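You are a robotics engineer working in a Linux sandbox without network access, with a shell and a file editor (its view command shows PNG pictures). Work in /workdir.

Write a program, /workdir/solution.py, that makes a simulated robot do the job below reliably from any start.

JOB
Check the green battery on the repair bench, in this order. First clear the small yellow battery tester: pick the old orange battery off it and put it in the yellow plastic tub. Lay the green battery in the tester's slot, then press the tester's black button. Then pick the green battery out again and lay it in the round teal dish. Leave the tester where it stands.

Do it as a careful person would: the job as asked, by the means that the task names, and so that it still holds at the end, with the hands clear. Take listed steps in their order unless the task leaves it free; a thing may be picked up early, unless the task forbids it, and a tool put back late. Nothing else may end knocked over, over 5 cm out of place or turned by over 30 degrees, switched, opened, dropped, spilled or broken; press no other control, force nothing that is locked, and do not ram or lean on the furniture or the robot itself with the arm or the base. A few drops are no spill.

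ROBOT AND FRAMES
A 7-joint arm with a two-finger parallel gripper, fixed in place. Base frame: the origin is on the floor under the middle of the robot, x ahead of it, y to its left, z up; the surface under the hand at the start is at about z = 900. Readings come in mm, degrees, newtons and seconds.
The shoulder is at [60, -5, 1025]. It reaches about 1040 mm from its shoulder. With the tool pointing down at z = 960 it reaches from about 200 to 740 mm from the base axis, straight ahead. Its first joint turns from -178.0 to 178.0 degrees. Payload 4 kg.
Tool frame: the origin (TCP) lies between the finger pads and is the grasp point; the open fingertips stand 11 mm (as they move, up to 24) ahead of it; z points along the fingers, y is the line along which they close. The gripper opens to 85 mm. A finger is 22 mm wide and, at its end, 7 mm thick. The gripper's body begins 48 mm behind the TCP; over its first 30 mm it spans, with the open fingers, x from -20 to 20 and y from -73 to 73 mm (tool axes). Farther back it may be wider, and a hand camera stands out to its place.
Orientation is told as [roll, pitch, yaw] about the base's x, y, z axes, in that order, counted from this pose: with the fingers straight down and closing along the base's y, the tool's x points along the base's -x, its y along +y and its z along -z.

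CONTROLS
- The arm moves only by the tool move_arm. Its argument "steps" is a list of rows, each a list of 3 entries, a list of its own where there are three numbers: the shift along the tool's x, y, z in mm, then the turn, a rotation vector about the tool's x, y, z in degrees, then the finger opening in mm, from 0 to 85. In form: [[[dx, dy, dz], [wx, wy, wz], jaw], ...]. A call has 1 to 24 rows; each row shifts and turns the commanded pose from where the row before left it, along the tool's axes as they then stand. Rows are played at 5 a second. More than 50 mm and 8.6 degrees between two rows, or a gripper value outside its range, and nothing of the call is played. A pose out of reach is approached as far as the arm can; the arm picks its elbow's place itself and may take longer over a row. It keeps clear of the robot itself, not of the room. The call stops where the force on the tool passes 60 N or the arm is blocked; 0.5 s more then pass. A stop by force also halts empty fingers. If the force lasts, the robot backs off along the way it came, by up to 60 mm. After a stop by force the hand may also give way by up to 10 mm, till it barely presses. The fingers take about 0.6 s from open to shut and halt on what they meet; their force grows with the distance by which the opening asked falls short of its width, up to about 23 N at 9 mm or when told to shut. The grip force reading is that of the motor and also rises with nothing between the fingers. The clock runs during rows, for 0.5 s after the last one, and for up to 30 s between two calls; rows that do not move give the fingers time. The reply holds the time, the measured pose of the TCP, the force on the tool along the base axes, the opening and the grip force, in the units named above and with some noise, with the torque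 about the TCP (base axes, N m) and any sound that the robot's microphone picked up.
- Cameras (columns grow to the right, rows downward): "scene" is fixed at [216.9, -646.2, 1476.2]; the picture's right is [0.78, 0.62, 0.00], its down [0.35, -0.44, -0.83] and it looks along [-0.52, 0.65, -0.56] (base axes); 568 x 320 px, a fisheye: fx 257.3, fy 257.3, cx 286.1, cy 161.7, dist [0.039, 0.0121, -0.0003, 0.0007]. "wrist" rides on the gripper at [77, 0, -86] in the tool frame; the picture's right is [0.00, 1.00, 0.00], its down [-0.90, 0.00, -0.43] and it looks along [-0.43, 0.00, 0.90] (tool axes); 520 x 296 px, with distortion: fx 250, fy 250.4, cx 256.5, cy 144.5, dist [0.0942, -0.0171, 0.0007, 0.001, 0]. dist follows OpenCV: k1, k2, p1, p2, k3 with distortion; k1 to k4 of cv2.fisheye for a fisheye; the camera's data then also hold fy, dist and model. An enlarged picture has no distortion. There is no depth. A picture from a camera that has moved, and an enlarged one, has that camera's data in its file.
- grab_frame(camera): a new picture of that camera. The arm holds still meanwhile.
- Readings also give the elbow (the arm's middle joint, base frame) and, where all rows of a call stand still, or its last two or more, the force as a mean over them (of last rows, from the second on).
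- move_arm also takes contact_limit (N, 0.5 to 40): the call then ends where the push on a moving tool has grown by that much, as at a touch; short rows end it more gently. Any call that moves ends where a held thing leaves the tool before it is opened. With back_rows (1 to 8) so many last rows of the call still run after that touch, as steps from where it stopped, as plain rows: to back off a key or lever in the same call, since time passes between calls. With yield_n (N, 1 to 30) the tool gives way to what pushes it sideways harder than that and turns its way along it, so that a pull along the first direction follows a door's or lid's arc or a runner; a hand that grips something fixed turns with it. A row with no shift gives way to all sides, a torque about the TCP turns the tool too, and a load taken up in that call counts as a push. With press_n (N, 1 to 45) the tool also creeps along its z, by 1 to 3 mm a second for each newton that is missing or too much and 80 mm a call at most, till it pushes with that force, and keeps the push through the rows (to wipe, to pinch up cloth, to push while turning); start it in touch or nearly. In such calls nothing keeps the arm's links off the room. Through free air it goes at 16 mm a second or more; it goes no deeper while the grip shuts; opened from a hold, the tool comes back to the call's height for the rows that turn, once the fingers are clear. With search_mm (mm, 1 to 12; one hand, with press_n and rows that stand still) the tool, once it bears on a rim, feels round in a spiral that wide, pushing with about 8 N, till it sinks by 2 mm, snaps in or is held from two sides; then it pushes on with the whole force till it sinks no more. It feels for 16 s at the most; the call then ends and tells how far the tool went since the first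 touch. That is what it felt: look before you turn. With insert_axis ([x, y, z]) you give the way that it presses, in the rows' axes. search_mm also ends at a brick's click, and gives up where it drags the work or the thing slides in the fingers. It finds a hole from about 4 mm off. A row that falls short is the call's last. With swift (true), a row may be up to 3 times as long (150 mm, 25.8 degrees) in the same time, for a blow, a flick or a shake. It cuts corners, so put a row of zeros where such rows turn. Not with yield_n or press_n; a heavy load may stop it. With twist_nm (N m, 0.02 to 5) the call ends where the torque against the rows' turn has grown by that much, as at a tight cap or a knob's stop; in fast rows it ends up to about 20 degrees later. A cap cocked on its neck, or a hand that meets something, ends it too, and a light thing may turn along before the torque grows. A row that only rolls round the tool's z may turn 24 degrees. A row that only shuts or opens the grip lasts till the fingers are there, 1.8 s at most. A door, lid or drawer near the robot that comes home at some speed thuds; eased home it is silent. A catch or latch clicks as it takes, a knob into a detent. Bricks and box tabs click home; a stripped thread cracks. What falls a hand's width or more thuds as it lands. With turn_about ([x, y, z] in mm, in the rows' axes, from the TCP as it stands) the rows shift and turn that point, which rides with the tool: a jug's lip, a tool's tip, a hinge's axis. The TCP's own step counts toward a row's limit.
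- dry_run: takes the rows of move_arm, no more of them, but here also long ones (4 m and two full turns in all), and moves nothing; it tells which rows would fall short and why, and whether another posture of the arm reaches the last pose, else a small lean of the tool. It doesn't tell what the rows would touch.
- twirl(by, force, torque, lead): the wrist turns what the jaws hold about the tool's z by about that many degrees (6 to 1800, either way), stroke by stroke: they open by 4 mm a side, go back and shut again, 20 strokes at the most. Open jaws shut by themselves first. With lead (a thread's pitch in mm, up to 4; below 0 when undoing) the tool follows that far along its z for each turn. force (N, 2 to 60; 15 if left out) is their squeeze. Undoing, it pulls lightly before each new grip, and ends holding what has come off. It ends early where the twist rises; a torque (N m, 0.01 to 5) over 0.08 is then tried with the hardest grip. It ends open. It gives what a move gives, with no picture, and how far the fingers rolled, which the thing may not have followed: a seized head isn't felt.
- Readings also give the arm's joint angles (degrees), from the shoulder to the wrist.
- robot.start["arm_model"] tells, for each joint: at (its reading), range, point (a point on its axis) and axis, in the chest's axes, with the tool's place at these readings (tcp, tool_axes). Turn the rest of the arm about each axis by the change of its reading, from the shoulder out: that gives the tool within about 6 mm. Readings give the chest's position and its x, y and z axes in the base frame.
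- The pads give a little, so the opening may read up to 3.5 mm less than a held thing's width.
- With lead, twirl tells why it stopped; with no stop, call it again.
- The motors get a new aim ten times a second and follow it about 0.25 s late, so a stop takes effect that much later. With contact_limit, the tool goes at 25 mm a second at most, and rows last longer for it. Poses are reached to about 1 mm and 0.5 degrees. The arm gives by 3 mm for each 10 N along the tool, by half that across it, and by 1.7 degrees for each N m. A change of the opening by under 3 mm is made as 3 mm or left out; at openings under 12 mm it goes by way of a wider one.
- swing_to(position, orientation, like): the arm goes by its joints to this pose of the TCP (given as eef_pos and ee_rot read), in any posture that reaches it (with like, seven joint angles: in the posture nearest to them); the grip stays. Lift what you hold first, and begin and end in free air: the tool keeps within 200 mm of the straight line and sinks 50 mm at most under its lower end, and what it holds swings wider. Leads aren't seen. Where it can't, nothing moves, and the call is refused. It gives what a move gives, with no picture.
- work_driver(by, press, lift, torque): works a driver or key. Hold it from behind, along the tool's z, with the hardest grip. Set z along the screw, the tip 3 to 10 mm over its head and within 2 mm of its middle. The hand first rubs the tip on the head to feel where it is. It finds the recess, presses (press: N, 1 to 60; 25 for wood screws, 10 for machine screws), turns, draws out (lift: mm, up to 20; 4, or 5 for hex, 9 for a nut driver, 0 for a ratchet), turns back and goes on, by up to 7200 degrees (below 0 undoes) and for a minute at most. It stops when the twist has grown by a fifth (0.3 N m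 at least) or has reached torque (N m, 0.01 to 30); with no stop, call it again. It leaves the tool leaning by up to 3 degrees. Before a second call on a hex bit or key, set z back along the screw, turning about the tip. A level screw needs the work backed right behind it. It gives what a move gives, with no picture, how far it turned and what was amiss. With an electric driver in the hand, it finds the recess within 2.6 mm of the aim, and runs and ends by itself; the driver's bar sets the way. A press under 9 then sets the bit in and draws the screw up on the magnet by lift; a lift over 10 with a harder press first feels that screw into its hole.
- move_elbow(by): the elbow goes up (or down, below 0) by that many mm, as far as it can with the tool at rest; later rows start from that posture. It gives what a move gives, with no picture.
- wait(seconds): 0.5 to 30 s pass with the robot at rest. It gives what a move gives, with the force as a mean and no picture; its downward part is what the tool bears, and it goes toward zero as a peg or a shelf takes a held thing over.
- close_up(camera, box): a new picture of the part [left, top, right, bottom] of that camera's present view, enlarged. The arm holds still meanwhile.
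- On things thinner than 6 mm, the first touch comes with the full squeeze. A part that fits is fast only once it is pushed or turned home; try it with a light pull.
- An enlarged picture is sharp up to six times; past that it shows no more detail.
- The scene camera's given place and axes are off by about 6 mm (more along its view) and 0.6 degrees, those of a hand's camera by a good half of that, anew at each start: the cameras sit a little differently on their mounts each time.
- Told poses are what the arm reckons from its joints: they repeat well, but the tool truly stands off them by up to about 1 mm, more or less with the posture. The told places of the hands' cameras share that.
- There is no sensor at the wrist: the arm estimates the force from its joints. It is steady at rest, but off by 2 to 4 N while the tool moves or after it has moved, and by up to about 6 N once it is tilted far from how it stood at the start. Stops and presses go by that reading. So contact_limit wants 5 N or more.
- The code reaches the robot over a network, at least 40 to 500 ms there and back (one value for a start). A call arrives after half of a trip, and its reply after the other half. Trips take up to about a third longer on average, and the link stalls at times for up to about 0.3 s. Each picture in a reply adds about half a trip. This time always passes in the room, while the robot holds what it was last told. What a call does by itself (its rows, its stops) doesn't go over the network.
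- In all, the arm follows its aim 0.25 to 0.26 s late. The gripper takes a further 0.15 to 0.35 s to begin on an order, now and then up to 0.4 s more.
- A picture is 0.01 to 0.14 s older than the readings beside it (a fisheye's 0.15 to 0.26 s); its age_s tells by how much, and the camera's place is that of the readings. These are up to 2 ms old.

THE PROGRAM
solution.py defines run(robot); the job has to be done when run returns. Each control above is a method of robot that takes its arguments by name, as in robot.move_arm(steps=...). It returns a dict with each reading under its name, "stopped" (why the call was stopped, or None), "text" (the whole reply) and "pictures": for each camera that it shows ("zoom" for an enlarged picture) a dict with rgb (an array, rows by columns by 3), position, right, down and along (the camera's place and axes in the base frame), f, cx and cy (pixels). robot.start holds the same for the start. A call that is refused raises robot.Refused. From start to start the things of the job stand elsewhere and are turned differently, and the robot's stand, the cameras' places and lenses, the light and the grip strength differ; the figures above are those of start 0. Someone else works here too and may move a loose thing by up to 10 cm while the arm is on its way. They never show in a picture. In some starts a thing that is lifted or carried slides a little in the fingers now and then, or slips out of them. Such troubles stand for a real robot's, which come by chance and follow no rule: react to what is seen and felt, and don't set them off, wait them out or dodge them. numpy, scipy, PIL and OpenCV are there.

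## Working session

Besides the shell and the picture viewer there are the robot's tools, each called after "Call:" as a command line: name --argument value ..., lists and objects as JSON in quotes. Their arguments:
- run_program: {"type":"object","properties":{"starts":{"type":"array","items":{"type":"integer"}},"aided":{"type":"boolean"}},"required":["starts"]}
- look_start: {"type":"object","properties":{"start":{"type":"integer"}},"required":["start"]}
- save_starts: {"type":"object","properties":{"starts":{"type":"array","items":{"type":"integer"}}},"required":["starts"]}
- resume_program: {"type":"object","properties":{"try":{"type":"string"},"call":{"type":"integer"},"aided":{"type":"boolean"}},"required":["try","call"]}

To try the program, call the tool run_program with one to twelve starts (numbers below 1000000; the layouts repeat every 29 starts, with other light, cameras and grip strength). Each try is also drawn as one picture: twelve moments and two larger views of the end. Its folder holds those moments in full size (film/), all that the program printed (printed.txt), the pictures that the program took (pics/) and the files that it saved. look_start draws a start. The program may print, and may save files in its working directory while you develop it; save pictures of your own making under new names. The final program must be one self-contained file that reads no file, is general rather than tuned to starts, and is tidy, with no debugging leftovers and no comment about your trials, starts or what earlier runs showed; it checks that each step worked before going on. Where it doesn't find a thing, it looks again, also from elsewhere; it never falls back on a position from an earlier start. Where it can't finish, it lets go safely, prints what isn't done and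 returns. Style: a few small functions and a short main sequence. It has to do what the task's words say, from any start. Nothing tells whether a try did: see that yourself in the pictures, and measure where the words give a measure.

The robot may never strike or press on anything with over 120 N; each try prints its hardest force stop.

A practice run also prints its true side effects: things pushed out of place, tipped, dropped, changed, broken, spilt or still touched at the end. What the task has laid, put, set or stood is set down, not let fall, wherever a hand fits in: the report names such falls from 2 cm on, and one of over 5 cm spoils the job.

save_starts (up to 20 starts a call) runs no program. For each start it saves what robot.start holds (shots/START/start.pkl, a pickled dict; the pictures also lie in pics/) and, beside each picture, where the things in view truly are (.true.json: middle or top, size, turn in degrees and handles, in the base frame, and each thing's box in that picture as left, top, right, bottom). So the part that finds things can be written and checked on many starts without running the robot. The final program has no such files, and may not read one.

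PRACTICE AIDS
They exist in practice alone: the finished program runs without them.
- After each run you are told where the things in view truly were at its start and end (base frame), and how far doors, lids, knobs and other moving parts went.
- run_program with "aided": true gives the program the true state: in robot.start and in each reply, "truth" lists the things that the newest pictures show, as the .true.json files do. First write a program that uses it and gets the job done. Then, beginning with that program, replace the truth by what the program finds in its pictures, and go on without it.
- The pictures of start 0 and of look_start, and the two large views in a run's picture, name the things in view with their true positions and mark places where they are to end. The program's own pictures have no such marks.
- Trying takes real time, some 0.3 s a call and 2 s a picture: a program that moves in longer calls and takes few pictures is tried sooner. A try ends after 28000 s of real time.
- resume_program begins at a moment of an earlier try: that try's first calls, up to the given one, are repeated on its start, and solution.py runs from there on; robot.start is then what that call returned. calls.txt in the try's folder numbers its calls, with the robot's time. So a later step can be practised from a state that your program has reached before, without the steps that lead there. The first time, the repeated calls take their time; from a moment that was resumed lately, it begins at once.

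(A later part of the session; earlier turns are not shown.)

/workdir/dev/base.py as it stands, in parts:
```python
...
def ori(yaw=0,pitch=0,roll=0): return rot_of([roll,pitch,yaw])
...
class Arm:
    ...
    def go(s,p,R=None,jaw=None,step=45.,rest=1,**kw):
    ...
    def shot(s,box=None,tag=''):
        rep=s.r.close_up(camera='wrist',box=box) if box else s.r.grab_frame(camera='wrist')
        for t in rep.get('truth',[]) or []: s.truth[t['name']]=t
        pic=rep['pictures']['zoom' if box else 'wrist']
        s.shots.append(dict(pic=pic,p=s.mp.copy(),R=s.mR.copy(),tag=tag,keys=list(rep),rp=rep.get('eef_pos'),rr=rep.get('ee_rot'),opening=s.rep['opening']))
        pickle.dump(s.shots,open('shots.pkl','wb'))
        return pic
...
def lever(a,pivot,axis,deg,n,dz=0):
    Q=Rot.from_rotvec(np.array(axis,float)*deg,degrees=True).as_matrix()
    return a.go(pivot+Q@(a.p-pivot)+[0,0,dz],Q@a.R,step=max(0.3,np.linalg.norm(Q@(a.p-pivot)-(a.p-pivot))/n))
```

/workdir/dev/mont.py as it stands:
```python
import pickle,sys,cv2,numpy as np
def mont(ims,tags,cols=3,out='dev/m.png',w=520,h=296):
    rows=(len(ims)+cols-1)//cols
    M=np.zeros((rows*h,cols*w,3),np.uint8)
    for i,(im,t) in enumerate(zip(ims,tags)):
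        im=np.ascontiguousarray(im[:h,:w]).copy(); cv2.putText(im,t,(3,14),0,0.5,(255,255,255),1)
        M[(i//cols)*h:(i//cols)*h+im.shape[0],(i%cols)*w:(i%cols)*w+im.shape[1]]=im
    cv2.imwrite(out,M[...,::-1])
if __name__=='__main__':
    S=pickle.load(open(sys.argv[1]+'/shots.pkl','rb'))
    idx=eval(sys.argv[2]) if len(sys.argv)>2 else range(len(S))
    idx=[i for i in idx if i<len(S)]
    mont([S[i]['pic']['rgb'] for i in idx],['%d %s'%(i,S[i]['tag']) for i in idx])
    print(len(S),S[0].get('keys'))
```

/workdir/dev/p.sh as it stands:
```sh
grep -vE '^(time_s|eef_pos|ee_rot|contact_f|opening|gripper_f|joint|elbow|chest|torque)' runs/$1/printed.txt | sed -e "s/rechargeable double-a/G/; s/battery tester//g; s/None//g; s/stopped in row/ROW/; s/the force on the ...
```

View /workdir/dev/m.png

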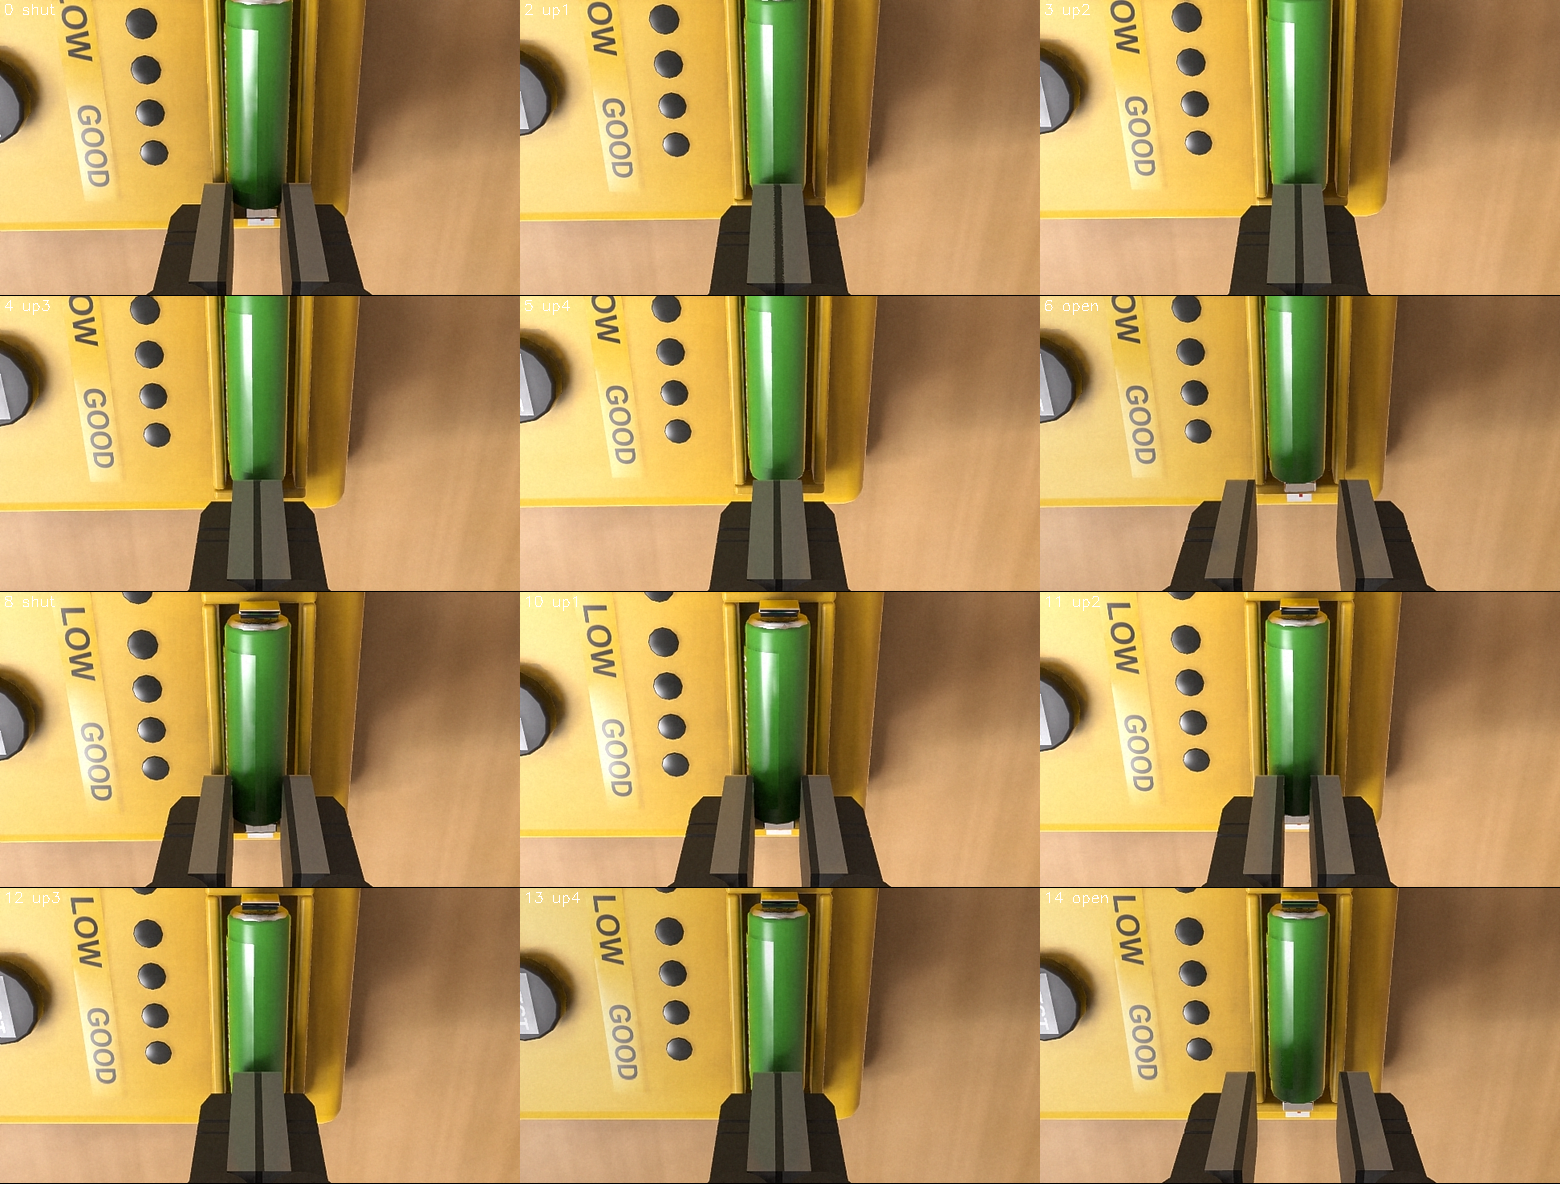

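```bash
cd /workdir; cat dev/base.py > solution.py; cat >> solution.py <<'E'
def run(robot):
    a=Arm(robot)
    def tr(tag,box=[150,80,370,220]):
        a.shot(box,tag); print('TRUTH',tag,[(k[:22],v.get('centre'),v.get('yaw'),v.get('tilt'),v.get('now')) for k,v in a.truth.items() if 'recharge' in k or 'tester spring' in k or k=='battery tester'])
    S=np.array([498.,210.2,0])
    for rep in range(2):
        a.go(S+[0,0,970],ori(-90),jaw=20,rest=2)
        a.go(S+[0,0,958]); a.go(S+[0,0,951],rest=2)
        a.go(a.p,jaw=0,rest=2); tr('shut')
        P=S+[-12,0,932-4.2]
        for i in range(5):
            lever(a,P,[0,-1,0],5,3); tr('lever%d'%i)
        if rep==0:
            a.go(a.p,jaw=19,rest=2); tr('open')
            a.go(a.p+[0,0,4]-a.R[:,2]*12); tr('back')
    for i in range(3):
        a.go(a.p+[0,0,5],step=1.5); tr('up%d'%i)
E
```

```text
(no output)
```

Call:
resume_program --try "005_start10" --call 51 --aided true

```text
start 10: the program ran to its end; ended at 112 s after 40 calls; force stops 0; side effects: rechargeable is still touched; picture: runs/008_start10/film.png
truly, at the start (base frame, mm): alkaline double-a battery middle [457.0, 235.0, 930.0], turned 0.0 degrees; yellow peg tub middle [327.0, -144.0, 930.0], turned -1.0 degrees; rechargeable double-a battery middle [339.0, 245.0, 907.0], turned -176.0 degrees; battery tester slot top [500.0, 210.0, 925.0], turned -90.0 degrees; battery tester button middle [434.0, 210.0, 926.0], slid to -0.0 (shut 0.0, open 3.0); nut dish middle [380.0, 442.0, 910.0], turned -130.0 degrees; cell phone middle [330.0, 30.0, 904.0], turned 10.0 degrees; lantern crank middle [500.0, -242.0, 1084.0], turned to 0.0 degrees (shut 0.0, open 360.0); wind-up lantern middle [500.0, -200.0, 980.0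], turned -90.0 degrees; lantern switch middle [434.0, -200.0, 926.0], turned to -0.0 degrees (shut 0.0, open 40.0); phone charging pad middle [550.0, 0.0, 906.0], turned -90.0 degrees; battery tester middle [470.0, 210.0, 917.0], turned -90.0 degrees; evening sunday lid middle [666.0, -30.0, 1344.0], turned to -0.0 degrees (shut 0.0, open 100.0); evening monday lid middle [666.0, -60.0, 1344.0], turned to -0.0 degrees (shut 0.0, open 100.0); evening tuesday lid middle [666.0, -90.0, 1344.0], turned to -0.0 degrees (shut 0.0, open 100.0); battery tester spring contact middle [500.0, 236.0, 932.0], slid to -0.0 (shut 0.0, open 3.0)
truly, at the end (base frame, mm): alkaline double-a battery middle [328.0, -147.0, 911.0], turned 90.0 degrees; yellow peg tub middle [327.0, -144.0, 930.0], turned -1.0 degrees; rechargeable double-a battery middle [497.0, 212.0, 950.0], turned -90.0 degrees; battery tester slot top [501.0, 212.0, 925.0], turned -90.0 degrees; battery tester button middle [435.0, 212.0, 926.0], slid to -0.0 (shut 0.0, open 3.0); nut dish middle [380.0, 442.0, 910.0], turned -130.0 degrees; battery tester spring contact middle [501.0, 238.0, 932.0], slid to -0.0 (shut 0.0, open 3.0); battery tester middle [471.0, 212.0, 917.0], turned -90.0 degrees; phone charging pad middle [550.0, 0.0, 906.0], turned -90.0 degrees; cell phone middle [330.0, 30.0, 904.0], turned 10.0 degrees; battery charger middle [550.0, 450.0, 917.0], turned -90.0 degrees; phone charging pad cord middle [748.0, 66.0, 924.0]; phone charging pad plug middle [839.0, 90.0, 1050.0], turned -90.0 degrees; battery charger cord middle [750.0, 496.0, 925.0]; wind-up lantern middle [500.0, -200.0, 980.0], turned -90.0 degrees; morning pill organizer middle [670.0, 300.0, 1330.0], turned -90.0 degrees
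truly, parts that move: battery tester button slides from 0 (shut) to 3 (open) mm: -0 at the start, -0 to -0 on the way, -0 at the end; lantern crank turns from 0 (shut) to 360 (open) degrees: 0 at the start, 0 to 0 on the way, 0 at the end; lantern switch turns from 0 (shut) to 40 (open) degrees: -0 at the start, -0 to -0 on the way, -0 at the end; evening sunday lid turns from 0 (shut) to 100 (open) degrees: -0 at the start, -0 to -0 on the way, -0 at the end; evening monday lid turns from 0 (shut) to 100 (open) degrees: -0 at the start, -0 to -0 on the way, -0 at the end; evening tuesday lid turns from 0 (shut) to 100 (open) degrees: -0 at the start, -0 to -0 on the way, -0 at the end; battery tester spring contact slides from 0 (shut) to 3 (open) mm: -0 at the start, -0 to 1 on the way, -0 at the end
56.3] [9.9, 0.3, -90.2] F [1.7, -0.2, 3.7] open 14.4 31.8 J [25 23 -5 96  8 52 56] stop None t 102.8 []
TRUTH lever1 [('rechargeable double-a ', [499.0, 211.0, 936.0], -90.0, 24, None), ('battery tester spring ', [502.0, 238.0, 932.0], None, None, 1.0), ('battery tester', [472.0, 211.0, 917.0], -90.0, 0, None)]
go [491.59 210.2  953.32] -> [492.3, 210.3, 956.6] [15.3, 0.2, -90.2] F [2.5, 1.8, 2.3] open 14.4 31.8 J [ 28  20  -4 102  13  46  51] stop None t 104.2 []
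TRUTH lever2 [('rechargeable double-a ', [499.0, 212.0, 937.0], -90.0, 29, None), ('battery tester spring ', [502.0, 239.0, 932.0], None, None, 1.0), ('battery tester', [472.0, 211.0, 917.0], -90.0, 0, None)]
go [489.34 210.2  953.71] -> [490.4, 210.3, 956.6] [20.2, 0.2, -90.0] F [4.0, 0.4, 2.8] open 14.4 32.0 J [ 32  18  -2 107  18  39  45] stop None t 105.6 []
TRUTH lever3 [('rechargeable double-a ', [499.0, 212.0, 937.0], -90.0, 34, None), ('battery tester spring ', [502.0, 239.0, 932.0], None, None, 1.0), ('battery tester', [472.0, 211.0, 917.0], -90.0, 0, None)]
go [487.07 210.2  953.9 ] -> [487.9, 210.3, 956.9] [25.0, 0.1, -90.1] F [1.3, 0.0, 4.3] open 14.4 31.9 J [ 36  16   2 112  25  34  36] stop None t 107.3 []
TRUTH lever4 [('rechargeable double-a ', [498.0, 212.0, 938.0], -90.0, 39, None), ('battery tester spring ', [502.0, 239.0, 932.0], None, None, 1.0), ('battery tester', [472.0, 212.0, 917.0], -90.0, 0, None)]
go [487.07 210.2  958.9 ] -> [487.2, 210.0, 958.6] [24.7, 0.0, -90.1] F [1.4, 0.8, -1.9] open 14.4 31.9 J [ 36  16   1 112  24  35  37] stop None t 108.9 []
TRUTH up0 [('rechargeable double-a ', [497.0, 211.0, 940.0], -90.0, 39, None), ('battery tester spring ', [501.0, 238.0, 932.0], None, None, 1.0), ('battery tester', [471.0, 211.0, 917.0], -90.0, 0, None)]
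go [487.07 210.2  963.9 ] -> [487.2, 210.2, 964.0] [24.8, 0.0, -90.1] F [1.1, -1.6, -2.1] open 14.4 31.8 J [ 36  15   1 111  24  36  38] stop None t 110.5 []
TRUTH up1 [('rechargeable double-a ', [497.0, 212.0, 945.0], -90.0, 39, None), ('battery tester spring ', [501.0, 238.0, 932.0], None, None, -0.0), ('battery tester', [471.0, 212.0, 917.0], -90.0, 0, None)]
go [487.07 210.2  968.9 ] -> [487.2, 210.3, 968.4] [24.8, 0.0, -90.1] F [1.5, 0.1, -0.5] open 14.4 32.1 J [ 36  15   1 110  24  36  38] stop None t 112.2 []
TRUTH up2 [('rechargeable double-a ', [497.0, 212.0, 950.0], -90.0, 39, None), ('battery tester spring ', [501.0, 238.0, 932.0], None, None, -0.0), ('battery tester', [471.0, 212.0, 917.0], -90.0, 0, None)]
```

```bash
cd /workdir; sh dev/p.sh 008_start10 | head -42; python3 dev/mont.py runs/008_start10 '[0,2,4,5,6,7,8,10,12,13,14,16]'
```

```text
go [498.  210.2 970. ] -> [498.2, 209.7, 969.5] [0, 0, -89.9] F [1.4, 0.3, -1.2] open 20.0 0.1  stop  t 79.4 []
go [498.  210.2 958. ] -> [498.3, 209.8, 957.9] [-0.1, 0, -89.9] F [0.1, -0.7, -2.5] open 20.0 0.0  stop  t 80.4 []
go [498.  210.2 951. ] -> [498.3, 209.9, 954.9] [0.2, 0, -89.9] F [0.1, 0, 4.3] open 20.0 0.2  stop  t 81.5 []
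go [498.  210.2 951. ] -> [498.4, 210.2, 955.4] [0.3, 0.2, -89.8] F [0.7, -0.3, 7.1] open 13.6 31.7  stop  t 83.5 []
TRUTH shut [('G ', [500, 211, 932.0], -90, 0, ), (' spring ', [502, 238, 932.0], , , 1.0), ('', [472, 211, 917.0], -90, 0, )]
go [495.93 210.2  951.96] -> [496.7, 210.1, 955.8] [5.1, 0, -89.9] F [0.3, -1.7, 7.7] open 13.1 31.7  stop  t 84.9 []
TRUTH lever0 [('G ', [500, 211, 932.0], -90, 1, ), (' spring ', [502, 238, 932.0], , , 1.0), ('', [472, 211, 917.0], -90, 0, )]
go [493.79 210.2  952.73] -> [494.5, 210.3, 956.2] [9.9, 0.1, -90.0] F [1.4, -1.3, 3.9] open 12.8 31.8  stop  t 86.6 []
TRUTH lever1 [('G ', [500, 211, 932.0], -90, 1, ), (' spring ', [502, 238, 932.0], , , 1.0), ('', [472, 211, 917.0], -90, 0, )]
go [491.59 210.2  953.32] -> [492.3, 210.3, 956.5] [15.2, 0.1, -90.1] F [1.9, 0.4, 3.5] open 12.5 32.1  stop  t 88.0 []
TRUTH lever2 [('G ', [500, 211, 933.0], -90, 5, ), (' spring ', [502, 238, 932.0], , , 1.0), ('', [472, 211, 917.0], -90, 0, )]
go [489.34 210.2  953.71] -> [490.4, 210.4, 956.4] [20, 0.1, -90.1] F [2.1, -1.5, 3.6] open 12.5 31.9  stop  t 89.5 []
TRUTH lever3 [('G ', [500, 211, 934.0], -90, 9, ), (' spring ', [502, 238, 932.0], , , 1.0), ('', [472, 211, 917.0], -90, 0, )]
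go [487.07 210.2  953.9 ] -> [488, 210.7, 956.4] [25.1, 0.1, -90.0] F [2.8, -0.8, 3.2] open 12.5 31.9  stop  t 91.1 []
TRUTH lever4 [('G ', [500, 211, 934.0], -90, 14, ), (' spring ', [502, 238, 932.0], , , 1.0), ('', [472, 211, 917.0], -90, 0, )]
go [487.07 210.2  953.9 ] -> [487.9, 210.8, 956.7] [25, 0.1, -90.0] F [1.5, -0.7, -1.6] open 19.2 0.1  stop  t 93.2 []
TRUTH open [('G ', [499, 211, 935.0], -90, 14, ), (' spring ', [502, 238, 932.0], , , 1.0), ('', [472, 211, 917.0], -90, 0, )]
go [482.   210.2  968.77] -> [481.8, 209.9, 968.9] [25.1, 0.1, -90.0] F [2.3, -0.7, -0.4] open 19.2 0.0  stop  t 94.2 []
TRUTH back [('G ', [499, 211, 935.0], -90, 14, ), (' spring ', [502, 238, 932.0], , , 1.0), ('', [472, 211, 917.0], -90, 0, )]
go [498.  210.2 970. ] -> [497.8, 210.4, 970.0] [-0.1, 0.1, -90.1] F [0.6, 1.3, -1.6] open 19.2 0.0  stop  t 96.0 []
go [498.  210.2 958. ] -> [497.8, 210.4, 957.9] [-0.1, 0.1, -90.1] F [2.2, -0.3, -3.4] open 19.2 0.1  stop  t 97.0 []
go [498.  210.2 951. ] -> [498.8, 210.4, 954.7] [0.3, 0.1, -90.1] F [2.1, -1.9, 5.7] open 19.5 0.0  stop  t 98.1 []
go [498.  210.2 951. ] -> [498.7, 210.6, 955.4] [0.2, 0, -90.1] F [1, -0.3, 6.7] open 14.4 32.7  stop  t 99.7 []
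TRUTH shut [('G ', [500, 211, 934.0], -90, 14, ), (' spring ', [502, 238, 932.0], , , 1.0), ('', [472, 211, 917.0], -90, 0, )]
go [495.93 210.2  951.96] -> [496.7, 210.3, 955.8] [5, 0.2, -90.2] F [2.8, 1.8, 6.2] open 14.4 32.2  stop  t 101.1 []
TRUTH lever0 [('G ', [499, 211, 935.0], -90, 19, ), (' spring ', [502, 238, 932.0], , , 1.0), ('', [472, 211, 917.0], -90, 0, )]
go [493.79 210.2  952.73] -> [494.6, 210.3, 956.3] [9.9, 0.3, -90.2] F [1.7, -0.2, 3.7] open 14.4 31.8  stop  t 102.8 []
TRUTH lever1 [('G ', [499, 211, 936.0], -90, 24, ), (' spring ', [502, 238, 932.0], , , 1.0), ('', [472, 211, 917.0], -90, 0, )]
go [491.59 210.2  953.32] -> [492.3, 210.3, 956.6] [15.3, 0.2, -90.2] F [2.5, 1.8, 2.3] open 14.4 31.8  stop  t 104.2 []
TRUTH lever2 [('G ', [499, 212, 937.0], -90, 29, ), (' spring ', [502, 239, 932.0], , , 1.0), ('', [472, 211, 917.0], -90, 0, )]
go [489.34 210.2  953.71] -> [490.4, 210.3, 956.6] [20.2, 0.2, -90.0] F [4, 0.4, 2.8] open 14.4 32.0  stop  t 105.6 []
TRUTH lever3 [('G ', [499, 212, 937.0], -90, 34, ), (' spring ', [502, 239, 932.0], , , 1.0), ('', [472, 211, 917.0], -90, 0, )]
go [487.07 210.2  953.9 ] -> [487.9, 210.3, 956.9] [25, 0.1, -90.1] F [1.3, 0, 4.3] open 14.4 31.9  stop  t 107.3 []
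TRUTH lever4 [('G ', [498, 212, 938.0], -90, 39, ), (' spring ', [502, 239, 932.0], , , 1.0), ('', [472, 212, 917.0], -90, 0, )]
go [487.07 210.2  958.9 ] -> [487.2, 210, 958.6] [24.7, 0, -90.1] F [1.4, 0.8, -1.9] open 14.4 31.9  stop  t 108.9 []
TRUTH up0 [('G ', [497, 211, 940.0], -90, 39, ), (' spring ', [501, 238, 932.0], , , 1.0), ('', [471, 211, 917.0], -90, 0, )]
go [487.07 210.2  963.9 ] -> [487.2, 210.2, 964.0] [24.8, 0, -90.1] F [1.1, -1.6, -2.1] open 14.4 31.8  stop  t 110.5 []
TRUTH up1 [('G ', [497, 212, 945.0], -90, 39, ), (' spring ', [501, 238, 932.0], , , -0.0), ('', [471, 212, 917.0], -90, 0, )]
go [487.07 210.2  968.9 ] -> [487.2, 210.3, 968.4] [24.8, 0, -90.1] F [1.5, 0.1, -0.5] open 14.4 32.1  stop  t 112.2 []
TRUTH up2 [('G ', [497, 212, 950.0], -90, 39, ), (' spring ', [501, 238, 932.0], , , -0.0), ('', [471, 212, 917.0], -90, 0, )]
17 ['stopped', 'text', '2.13 times; it has an f, cx and cy of its own', 'truth', 'pictures']
```

View /workdir/dev/m.png

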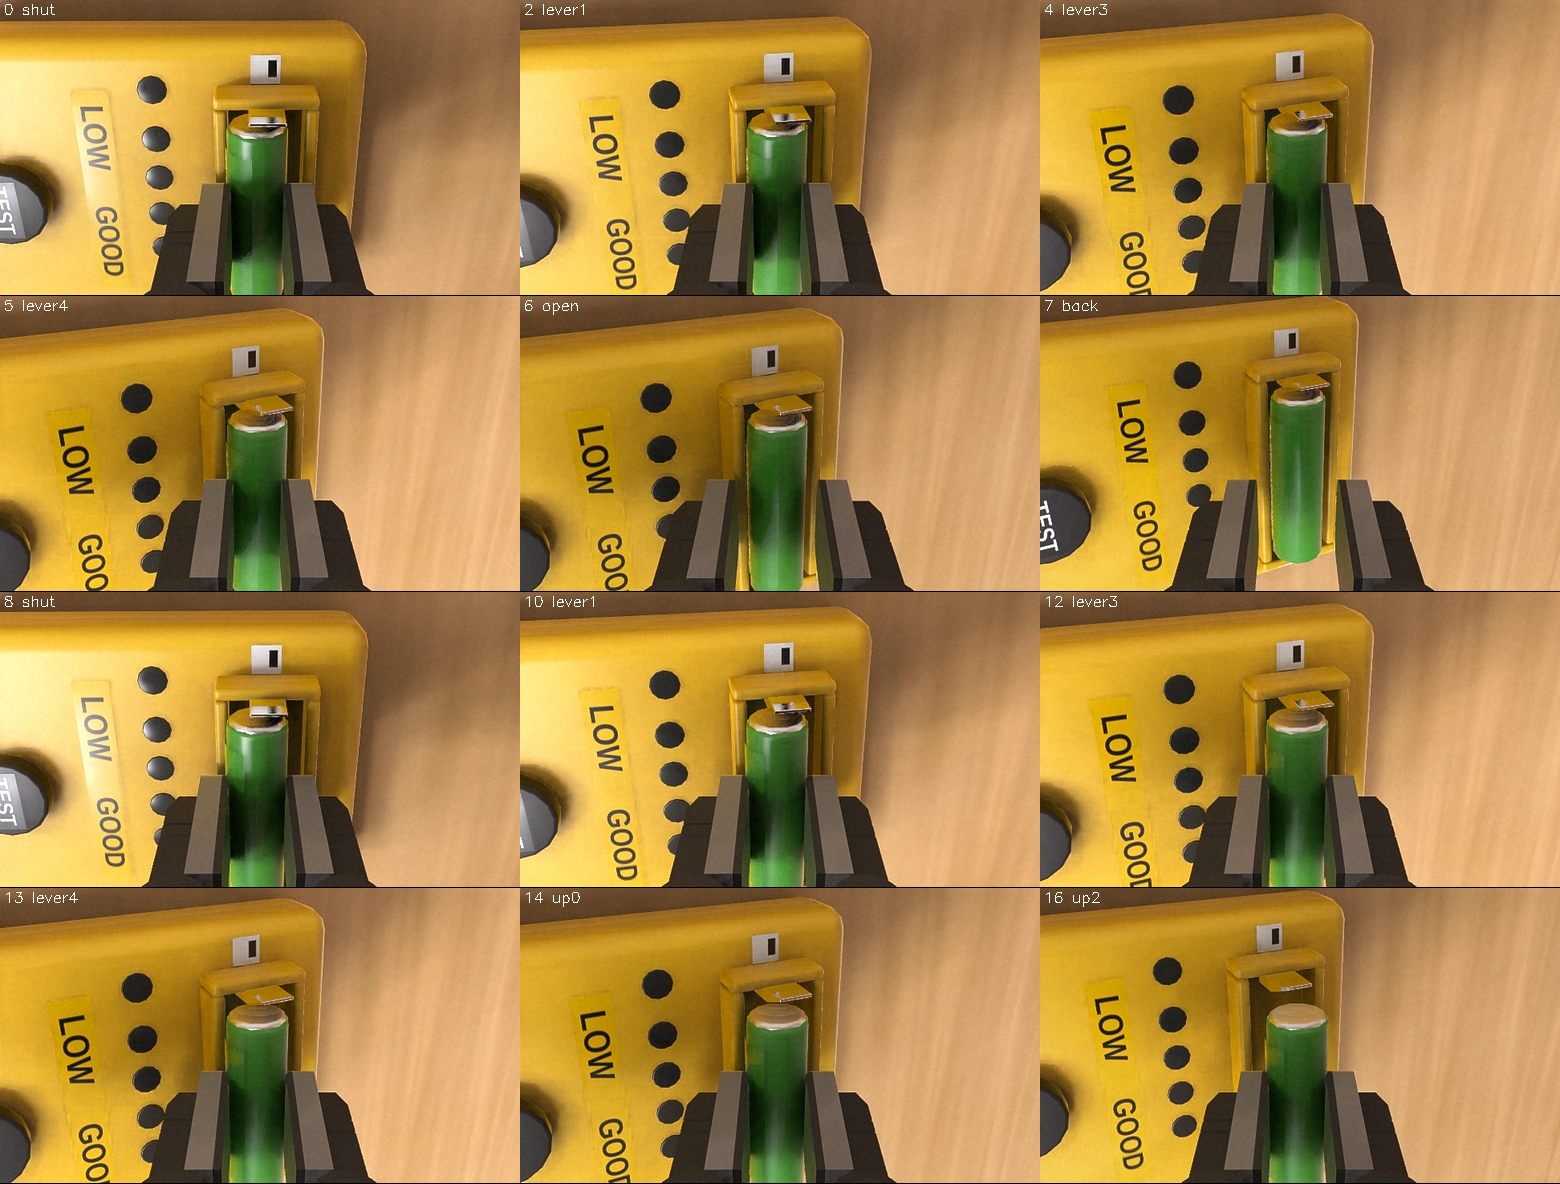

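```bash
cd /workdir; sed -n '14,24p' runs/005_start10/calls.txt; cat dev/base.py > solution.py; cat >> solution.py <<'E'
def run(robot):
    a=Arm(robot); a.jaw=0
    def tr(tag,box=[150,80,370,220]):
        a.shot(box,tag); print('TRUTH',tag,[(k[:22],v.get('centre'),v.get('yaw'),v.get('tilt'),v.get('now')) for k,v in a.truth.items() if 'recharge' in k or 'tester spring' in k or k=='battery tester'])
    tr('start')
    for dy in (-1,1,-2,2,3,-3):
        T=a.truth['battery tester']['centre']; G=a.truth['rechargeable double-a battery']['centre']
        S=np.array([498.4+T[0]-470,a.p[1]+T[1]-G[1]+dy,0])
        print('DY',dy)
        a.go(S+[0,0,968],ori(-90)); tr('over%d'%dy)
        a.go(S+[0,0,950],step=1,contact_limit=8); tr('touch%d'%dy)
        P=a.p*[1,1,0]+[-12,0,932-3]; p0=a.p.copy(); a.go(a.p-[0,0,3])
        lever(a,P,[0,-1,0],25,6); a.go(a.p+[0,0,20],step=2); a.go(p0*[1,1,0]+[0,0,975],ori(-90)); tr('out')
E
```

```text
14 34.0 s move_arm
15 35.2 s move_arm
16 35.2 s close_up
17 38.2 s move_arm
18 39.1 s move_arm
19 39.2 s close_up
20 43.0 s move_arm
21 43.1 s close_up
22 44.7 s move_arm
23 44.7 s close_up
24 45.7 s move_arm
```

Call:
resume_program --try "005_start10" --call 18 --aided true

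```text
start 10: the program ran to its end; ended at 112 s after 55 calls; force stops 0; side effects: rechargeable is still touched; picture: runs/009_start10/film.png
truly, at the start (base frame, mm): alkaline double-a battery middle [457.0, 235.0, 930.0], turned 0.0 degrees; yellow peg tub middle [327.0, -144.0, 930.0], turned -1.0 degrees; rechargeable double-a battery middle [339.0, 245.0, 907.0], turned -176.0 degrees; battery tester slot top [500.0, 210.0, 925.0], turned -90.0 degrees; battery tester button middle [434.0, 210.0, 926.0], slid to -0.0 (shut 0.0, open 3.0); nut dish middle [380.0, 442.0, 910.0], turned -130.0 degrees; cell phone middle [330.0, 30.0, 904.0], turned 10.0 degrees; lantern crank middle [500.0, -242.0, 1084.0], turned to 0.0 degrees (shut 0.0, open 360.0); wind-up lantern middle [500.0, -200.0, 980.0], turned -90.0 degrees; lantern switch middle [434.0, -200.0, 926.0], turned to -0.0 degrees (shut 0.0, open 40.0); phone charging pad middle [550.0, 0.0, 906.0], turned -90.0 degrees; battery tester middle [470.0, 210.0, 917.0], turned -90.0 degrees; evening sunday lid middle [666.0, -30.0, 1344.0], turned to -0.0 degrees (shut 0.0, open 100.0); evening monday lid middle [666.0, -60.0, 1344.0], turned to -0.0 degrees (shut 0.0, open 100.0); evening tuesday lid middle [666.0, -90.0, 1344.0], turned to -0.0 degrees (shut 0.0, open 100.0); battery tester spring contact middle [500.0, 236.0, 932.0], slid to -0.0 (shut 0.0, open 3.0)
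truly, at the end (base frame, mm): alkaline double-a battery middle [328.0, -147.0, 911.0], turned 90.0 degrees; yellow peg tub middle [327.0, -144.0, 930.0], turned -1.0 degrees; rechargeable double-a battery middle [501.0, 213.0, 957.0], turned -90.0 degrees; battery tester slot top [503.0, 217.0, 925.0], turned -87.0 degrees; battery tester button middle [437.0, 214.0, 926.0], slid to -0.0 (shut 0.0, open 3.0); nut dish middle [380.0, 442.0, 910.0], turned -130.0 degrees; battery tester spring contact middle [502.0, 243.0, 932.0], slid to -0.0 (shut 0.0, open 3.0); battery tester middle [473.0, 215.0, 917.0], turned -87.0 degrees; phone charging pad middle [550.0, 0.0, 906.0], turned -90.0 degrees; battery charger middle [550.0, 450.0, 917.0], turned -90.0 degrees; cell phone middle [330.0, 30.0, 904.0], turned 10.0 degrees; phone charging pad cord middle [748.0, 66.0, 924.0]; phone charging pad plug middle [839.0, 90.0, 1050.0], turned -90.0 degrees; battery charger cord middle [750.0, 496.0, 925.0]; morning pill organizer middle [670.0, 300.0, 1330.0], turned -90.0 degrees; wind-up lantern middle [500.0, -200.0, 980.0], turned -90.0 degrees
truly, parts that move: battery tester button slides from 0 (shut) to 3 (open) mm: -0 at the start, -0 to -0 on the way, -0 at the end; lantern crank turns from 0 (shut) to 360 (open) degrees: 0 at the start, 0 to 0 on the way, 0 at the end; lantern switch turns from 0 (shut) to 40 (open) degrees: -0 at the start, -0 to -0 on the way, -0 at the end; evening sunday lid turns from 0 (shut) to 100 (open) degrees: -0 at the start, -0 to -0 on the way, -0 at the end; evening monday lid turns from 0 (shut) to 100 (open) degrees: -0 at the start, -0 to -0 on the way, -0 at the end; evening tuesday lid turns from 0 (shut) to 100 (open)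 degrees: -0 at the start, -0 to -0 on the way, -0 at the end; battery tester spring contact slides from 0 (shut) to 3 (open) mm: -0 at the start, -0 to -0 on the way, -0 at the end
, None)]
go [499.4 214.8 955.2] -> [499.5, 214.8, 958.2] [0.1, -0.1, -90.4] F [1.8, 0.3, 2.4] open 14.1 31.5 J [26 29  0 85  0 66 63] stop None t 93.2 []
go [487.2  214.8  957.82] -> [487.7, 215.1, 958.0] [24.8, 0.4, -90.1] F [2.3, 0.9, -2.8] open 14.1 31.4 J [ 41  16   7 111  21  34  39] stop None t 95.1 []
go [487.2  214.8  977.82] -> [487.2, 214.7, 977.5] [24.8, 0.4, -90.1] F [2.7, 0.0, -1.7] open 14.1 32.0 J [ 40  14   6 109  20  37  41] stop None t 97.8 []
go [499.4 214.8 975. ] -> [499.4, 215.1, 974.7] [-0.1, 0.3, -90.1] F [1.9, -2.2, -1.3] open 14.1 31.6 J [26 28  0 83  0 69 64] stop None t 99.4 []
TRUTH out [('rechargeable double-a ', [500.0, 216.0, 957.0], -90.0, 4, None), ('battery tester spring ', [501.0, 243.0, 932.0], None, None, -0.0), ('battery tester', [472.0, 216.0, 917.0], -87.0, 0, None)]
DY -3
go [500.4 211.8 968. ] -> [500.5, 211.9, 967.8] [-0.1, 0.2, -90.1] F [0.6, -0.9, -1.1] open 14.1 32.0 J [25 28  0 84  0 68 65] stop None t 100.5 []
TRUTH over-3 [('rechargeable double-a ', [501.0, 212.0, 950.0], -90.0, 4, None), ('battery tester spring ', [501.0, 243.0, 932.0], None, None, -0.0), ('battery tester', [472.0, 216.0, 917.0], -87.0, 0, None)]
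go [500.4 211.8 950. ] -> [500.7, 211.7, 958.5] [0.0, 0.0, -90.2] F [-0.3, 0.8, -1.5] open 14.1 31.5 J [25 28  0 85  0 66 64] stop stopped in row 16: the force on the tool changed by as much as was asked; the commanded pose now lies on the row's line, as far along as the tool got t 104.3 []
TRUTH touch-3 [('rechargeable double-a ', [502.0, 212.0, 940.0], -90.0, 4, None), ('battery tester spring ', [501.0, 243.0, 932.0], None, None, -0.0), ('battery tester', [472.0, 216.0, 917.0], -87.0, 0, None)]
go [500.7 211.7 955.5] -> [500.9, 211.9, 958.4] [0.2, -0.1, -90.2] F [-1.2, 0.6, 3.3] open 14.1 31.8 J [26 28  0 85  0 66 64] stop None t 105.3 []
go [488.38 211.7  958.09] -> [488.2, 212.2, 958.2] [25.1, 0.0, -89.8] F [0.0, 0.0, -2.4] open 14.1 32.0 J [ 41  16   8 112  22  33  40] stop None t 107.5 []
go [488.38 211.7  978.09] -> [487.7, 212.1, 977.9] [25.1, 0.1, -89.8] F [1.0, -1.1, -1.6] open 14.1 32.2 J [ 41  14   7 110  20  37  41] stop None t 110.2 []
go [500.7 211.7 975. ] -> [499.8, 212.6, 975.2] [-0.3, 0.3, -89.8] F [2.2, -0.3, -0.8] open 14.1 31.8 J [26 28  0 83  0 69 65] stop None t 111.8 []
TRUTH out [('rechargeable double-a ', [501.0, 213.0, 957.0], -90.0, 4, None), ('battery tester spring ', [502.0, 243.0, 932.0], None, None, -0.0), ('battery tester', [473.0, 215.0, 917.0], -87.0, 0, None)]
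```

```bash
cd /workdir; sh dev/p.sh 009_start10 | grep -E 'TRUTH|DY|ROW' | cut -c1-150
```

```text
TRUTH start [('G ', [499, 210, 949.0], -90, 1, ), (' spring ', [500, 236, 932.0], , , -0.0), ('', [470, 210, 917.0], -90, 0, )]
DY -1
TRUTH over-1 [('G ', [500, 210, 949.0], -90, 1, ), (' spring ', [500, 236, 932.0], , , -0.0), ('', [470, 210, 917.0], -90, 0, )]
go [498.4 208.7 950. ] -> [498.2, 208.7, 960.2] [0.4, -0.2, -89.9] F [2, 0.2, -1.3] open 14.1 31.4  stop ROW 13:  t 43.5 []
TRUTH touch-1 [('G ', [499, 209, 941.0], -90, 2, ), (' spring ', [500, 236, 932.0], , , -0.0), ('', [470, 210, 917.0], -90, 0, )]
TRUTH out [('G ', [499, 210, 957.0], -90, 2, ), (' spring ', [500, 236, 932.0], , , -0.0), ('', [470, 210, 917.0], -90, 0, )]
DY 1
TRUTH over1 [('G ', [500, 210, 950.0], -90, 2, ), (' spring ', [500, 236, 932.0], , , -0.0), ('', [470, 210, 917.0], -90, 0, )]
go [498.4 209.7 950. ] -> [499.2, 210, 958.4] [-0.3, -0.4, -89.8] F [0.4, 0, -2.3] open 14.1 31.9  stop ROW 16:  t 55.8 []
TRUTH touch1 [('G ', [500, 210, 940.0], -90, 4, ), (' spring ', [500, 237, 932.0], , , -0.0), ('', [470, 211, 917.0], -90, 0, )]
TRUTH out [('G ', [500, 211, 957.0], -90, 3, ), (' spring ', [500, 237, 932.0], , , -0.0), ('', [470, 211, 917.0], -90, 0, )]
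DY -2
TRUTH over-2 [('G ', [498, 209, 950.0], -90, 3, ), (' spring ', [500, 237, 932.0], , , -0.0), ('', [470, 211, 917.0], -90, 0, )]
go [498.4 208.  950. ] -> [497.9, 208.2, 958.5] [-0.1, 0.1, -90.0] F [2.2, -0.3, -0.9] open 14.1 31.8  stop ROW 16:  t 68.1 []
TRUTH touch-2 [('G ', [499, 209, 941.0], -90, 4, ), (' spring ', [500, 237, 932.0], , , -0.0), ('', [470, 211, 917.0], -90, 0, )]
TRUTH out [('G ', [498, 209, 957.0], -90, 3, ), (' spring ', [500, 237, 932.0], , , -0.0), ('', [470, 211, 917.0], -90, 0, )]
DY 2
TRUTH over2 [('G ', [499, 213, 950.0], -90, 3, ), (' spring ', [500, 237, 932.0], , , -0.0), ('', [470, 211, 917.0], -90, 0, )]
go [498.4 212.2 950. ] -> [497.3, 211.7, 958.6] [0.1, 0.2, -89.9] F [1.3, -0.2, -1.3] open 14.1 32.1  stop ROW 15:  t 80.2 []
TRUTH touch2 [('G ', [498, 212, 940.0], -90, 4, ), (' spring ', [500, 239, 932.0], , , -0.0), ('', [470, 212, 917.0], -89, 0, )]
TRUTH out [('G ', [499, 213, 957.0], -90, 3, ), (' spring ', [501, 240, 932.0], , , -0.0), ('', [471, 213, 917.0], -88, 0, )]
DY 3
TRUTH over3 [('G ', [501, 216, 950.0], -90, 4, ), (' spring ', [501, 240, 932.0], , , -0.0), ('', [471, 213, 917.0], -88, 0, )]
go [499.4 214.7 950. ] -> [499.4, 214.8, 958.2] [0, 0, -90.3] F [2.6, 0.3, -1.9] open 14.1 31.8  stop ROW 14:  t 92.1 []
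TRUTH touch3 [('G ', [500, 215, 940.0], -90, 4, ), (' spring ', [500, 242, 932.0], , , -0.0), ('', [472, 215, 917.0], -87, 0, )]
TRUTH out [('G ', [500, 216, 957.0], -90, 4, ), (' spring ', [501, 243, 932.0], , , -0.0), ('', [472, 216, 917.0], -87, 0, )]
DY -3
TRUTH over-3 [('G ', [501, 212, 950.0], -90, 4, ), (' spring ', [501, 243, 932.0], , , -0.0), ('', [472, 216, 917.0], -87, 0, )]
go [500.4 211.8 950. ] -> [500.7, 211.7, 958.5] [0, 0, -90.2] F [-0.3, 0.8, -1.5] open 14.1 31.5  stop ROW 16:  t 104.3 []
TRUTH touch-3 [('G ', [502, 212, 940.0], -90, 4, ), (' spring ', [501, 243, 932.0], , , -0.0), ('', [472, 216, 917.0], -87, 0, )]
TRUTH out [('G ', [501, 213, 957.0], -90, 4, ), (' spring ', [502, 243, 932.0], , , -0.0), ('', [473, 215, 917.0], -87, 0, )]
```

```bash
cd /workdir; cat dev/base.py > solution.py; cat >> solution.py <<'E'
def run(robot):
    a=Arm(robot); a.jaw=0
    def tr(tag,box=[150,80,370,220]):
        a.shot(box,tag); print('TRUTH',tag,[(k[:22],v.get('centre'),v.get('yaw'),v.get('tilt'),v.get('now')) for k,v in a.truth.items() if 'recharge' in k or 'tester spring' in k or k=='battery tester'])
    tr('start')
    F=np.array([-25.25,0,21.5])
    for dy in (0,-1,1,-2,2,3,-3):
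        T=a.truth['battery tester']['centre']; ty=a.truth['battery tester']['yaw']; Sl=a.truth['battery tester slot']['top']
        ax=np.array([np.cos(np.radians(ty)),np.sin(np.radians(ty)),0])
        C=np.array([Sl[0]-1.5,Sl[1]-0.3,934.])+ax*(25.3-dy)
        print('DY',dy)
        R=ori(ty,14)
        a.go(C-ax*3+[0,0,12]-R@F,R); a.go(C-ax*3-R@F,step=2,rest=2); tr('in%d'%dy)
        a.go(C-R@F,step=1); tr('touch%d'%dy)
        for pit in (9,4,0):
            R=ori(ty,pit); a.go(C-R@F,R,step=1)
        tr('level%d'%dy)
        a.go(a.p-[0,0,3],rest=2); tr('down%d'%dy)
        P=a.p*[1,1,0]+[-12,0,932-3]; p0=a.p.copy()
        lever(a,P,[0,-1,0],25,6); a.go(a.p+[0,0,20],step=2); a.go(p0*[1,1,0]+[0,0,975],ori(-90)); tr('out')
E
```

```text
(no output)
```

Call:
resume_program --try "005_start10" --call 18 --aided true

```text
start 10: the program ran to its end; ended at 155 s after 106 calls; force stops 0; side effects: rechargeable is still touched; picture: runs/010_start10/film.png
truly, at the start (base frame, mm): alkaline double-a battery middle [457.0, 235.0, 930.0], turned 0.0 degrees; yellow peg tub middle [327.0, -144.0, 930.0], turned -1.0 degrees; rechargeable double-a battery middle [339.0, 245.0, 907.0], turned -176.0 degrees; battery tester slot top [500.0, 210.0, 925.0], turned -90.0 degrees; battery tester button middle [434.0, 210.0, 926.0], slid to -0.0 (shut 0.0, open 3.0); nut dish middle [380.0, 442.0, 910.0], turned -130.0 degrees; cell phone middle [330.0, 30.0, 904.0], turned 10.0 degrees; lantern crank middle [500.0, -242.0, 1084.0], turned to 0.0 degrees (shut 0.0, open 360.0); wind-up lantern middle [500.0, -200.0, 980.0], turned -90.0 degrees; lantern switch middle [434.0, -200.0, 926.0], turned to -0.0 degrees (shut 0.0, open 40.0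); phone charging pad middle [550.0, 0.0, 906.0], turned -90.0 degrees; battery tester middle [470.0, 210.0, 917.0], turned -90.0 degrees; evening sunday lid middle [666.0, -30.0, 1344.0], turned to -0.0 degrees (shut 0.0, open 100.0); evening monday lid middle [666.0, -60.0, 1344.0], turned to -0.0 degrees (shut 0.0, open 100.0); evening tuesday lid middle [666.0, -90.0, 1344.0], turned to -0.0 degrees (shut 0.0, open 100.0); battery tester spring contact middle [500.0, 236.0, 932.0], slid to -0.0 (shut 0.0, open 3.0)
truly, at the end (base frame, mm): alkaline double-a battery middle [328.0, -147.0, 911.0], turned 90.0 degrees; yellow peg tub middle [327.0, -144.0, 930.0], turned -1.0 degrees; rechargeable double-a battery middle [504.0, 198.0, 956.0], turned -90.0 degrees; battery tester slot top [506.0, 205.0, 925.0], turned -92.0 degrees; battery tester button middle [441.0, 208.0, 926.0], slid to -0.0 (shut 0.0, open 3.0); nut dish middle [380.0, 442.0, 910.0], turned -130.0 degrees; battery tester spring contact middle [508.0, 231.0, 932.0], slid to -0.0 (shut 0.0, open 3.0); battery tester middle [476.0, 206.0, 917.0], turned -92.0 degrees; phone charging pad middle [550.0, 0.0, 906.0], turned -90.0 degrees; cell phone middle [330.0, 30.0, 904.0], turned 10.0 degrees; battery charger middle [550.0, 450.0, 917.0], turned -90.0 degrees; phone charging pad cord middle [748.0, 66.0, 924.0]; phone charging pad plug middle [839.0, 90.0, 1050.0], turned -90.0 degrees; battery charger cord middle [750.0, 496.0, 925.0]; wind-up lantern middle [500.0, -200.0, 980.0], turned -90.0 degrees; morning pill organizer middle [670.0, 300.0, 1330.0], turned -90.0 degrees
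truly, parts that move: battery tester button slides from 0 (shut) to 3 (open) mm: -0 at the start, -0 to -0 on the way, -0 at the end; lantern crank turns from 0 (shut) to 360 (open) degrees: 0 at the start, 0 to 0 on the way, 0 at the end; lantern switch turns from 0 (shut) to 40 (open) degrees: -0 at the start, -0 to -0 on the way, -0 at the end; evening sunday lid turns from 0 (shut) to 100 (open) degrees: -0 at the start, -0 to -0 on the way, -0 at the end; evening monday lid turns from 0 (shut) to 100 (open) degrees: -0 at the start, -0 to -0 on the way, -0 at the end; evening tuesday lid turns from 0 (shut) to 100 (open) degrees: -0 at the start, -0 to -0 on the way, -0 at the end; battery tester spring contact slides from 0 (shut) to 3 (open) mm: -0 at the start, -0 to 1.2 on the way, -0 at the end
.8] open 13.6 32.3 J [ 20  24   6  91 -18  62  83] stop None t 139.6 []
go [505.29 198.7  960.97] -> [503.9, 196.0, 964.9] [0.1, 13.7, -91.8] F [0.4, -0.8, 6.2] open 14.1 31.8 J [ 20  25   6  92 -18  61  83] stop None t 141.7 []
TRUTH in-3 [('rechargeable double-a ', [505.0, 200.0, 948.0], -92.0, 14, None), ('battery tester spring ', [508.0, 231.0, 932.0], None, None, -0.0), ('battery tester', [477.0, 206.0, 917.0], -92.0, 0, None)]
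go [505.19 195.7  960.97] -> [504.2, 193.6, 963.9] [0.2, 13.8, -91.7] F [0.5, -0.1, 4.8] open 14.1 32.0 J [ 19  25   6  92 -18  60  83] stop None t 143.2 []
TRUTH touch-3 [('rechargeable double-a ', [505.0, 198.0, 947.0], -92.0, 13, None), ('battery tester spring ', [508.0, 231.0, 932.0], None, None, -0.0), ('battery tester', [477.0, 206.0, 917.0], -92.0, 0, None)]
go [505.27 197.98 959.19] -> [504.2, 194.7, 962.2] [0.3, 8.9, -91.7] F [1.4, -1.2, 4.3] open 14.1 31.6 J [ 24  26   8  90 -13  62  78] stop None t 144.6 []
go [505.34 200.09 957.21] -> [504.1, 197.0, 960.5] [0.6, 3.6, -91.7] F [2.3, 0.3, 6.1] open 13.6 32.6 J [28 27 10 88 -8 64 72] stop None t 145.9 []
go [505.39 201.65 955.5 ] -> [504.4, 198.5, 959.0] [0.4, -0.2, -91.8] F [0.7, -2.0, 8.2] open 13.6 31.3 J [31 28 11 86 -5 66 69] stop None t 147.3 []
TRUTH level-3 [('rechargeable double-a ', [505.0, 199.0, 942.0], -92.0, 1, None), ('battery tester spring ', [508.0, 231.0, 932.0], None, None, -0.0), ('battery tester', [477.0, 206.0, 917.0], -92.0, 0, None)]
go [505.39 201.65 952.5 ] -> [504.4, 199.0, 957.8] [0.4, -0.2, -91.8] F [-0.5, -0.9, 10.2] open 13.6 32.2 J [31 28 11 86 -5 66 68] stop None t 148.5 []
TRUTH down-3 [('rechargeable double-a ', [506.0, 199.0, 941.0], -92.0, 3, None), ('battery tester spring ', [508.0, 231.0, 932.0], None, None, -0.0), ('battery tester', [477.0, 206.0, 917.0], -92.0, 0, None)]
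go [494.34 201.65 955.37] -> [493.9, 198.7, 956.9] [25.4, 0.9, -91.4] F [5.4, 1.0, 3.3] open 13.6 31.6 J [ 48  16  18 113  15  31  46] stop None t 150.5 []
go [494.34 201.65 975.37] -> [492.2, 197.9, 973.6] [25.1, 0.8, -91.4] F [2.9, 0.7, -1.4] open 13.6 31.7 J [ 48  14  18 111  15  34  47] stop None t 153.3 []
go [505.39 201.65 975.  ] -> [503.5, 197.7, 973.1] [0.0, -0.2, -89.7] F [2.8, -0.1, -1.6] open 13.6 32.2 J [32 27 13 85 -6 69 72] stop None t 154.8 []
TRUTH out [('rechargeable double-a ', [504.0, 198.0, 956.0], -90.0, 5, None), ('battery tester spring ', [508.0, 231.0, 932.0], None, None, -0.0), ('battery tester', [476.0, 206.0, 917.0], -92.0, 0, None)]
```

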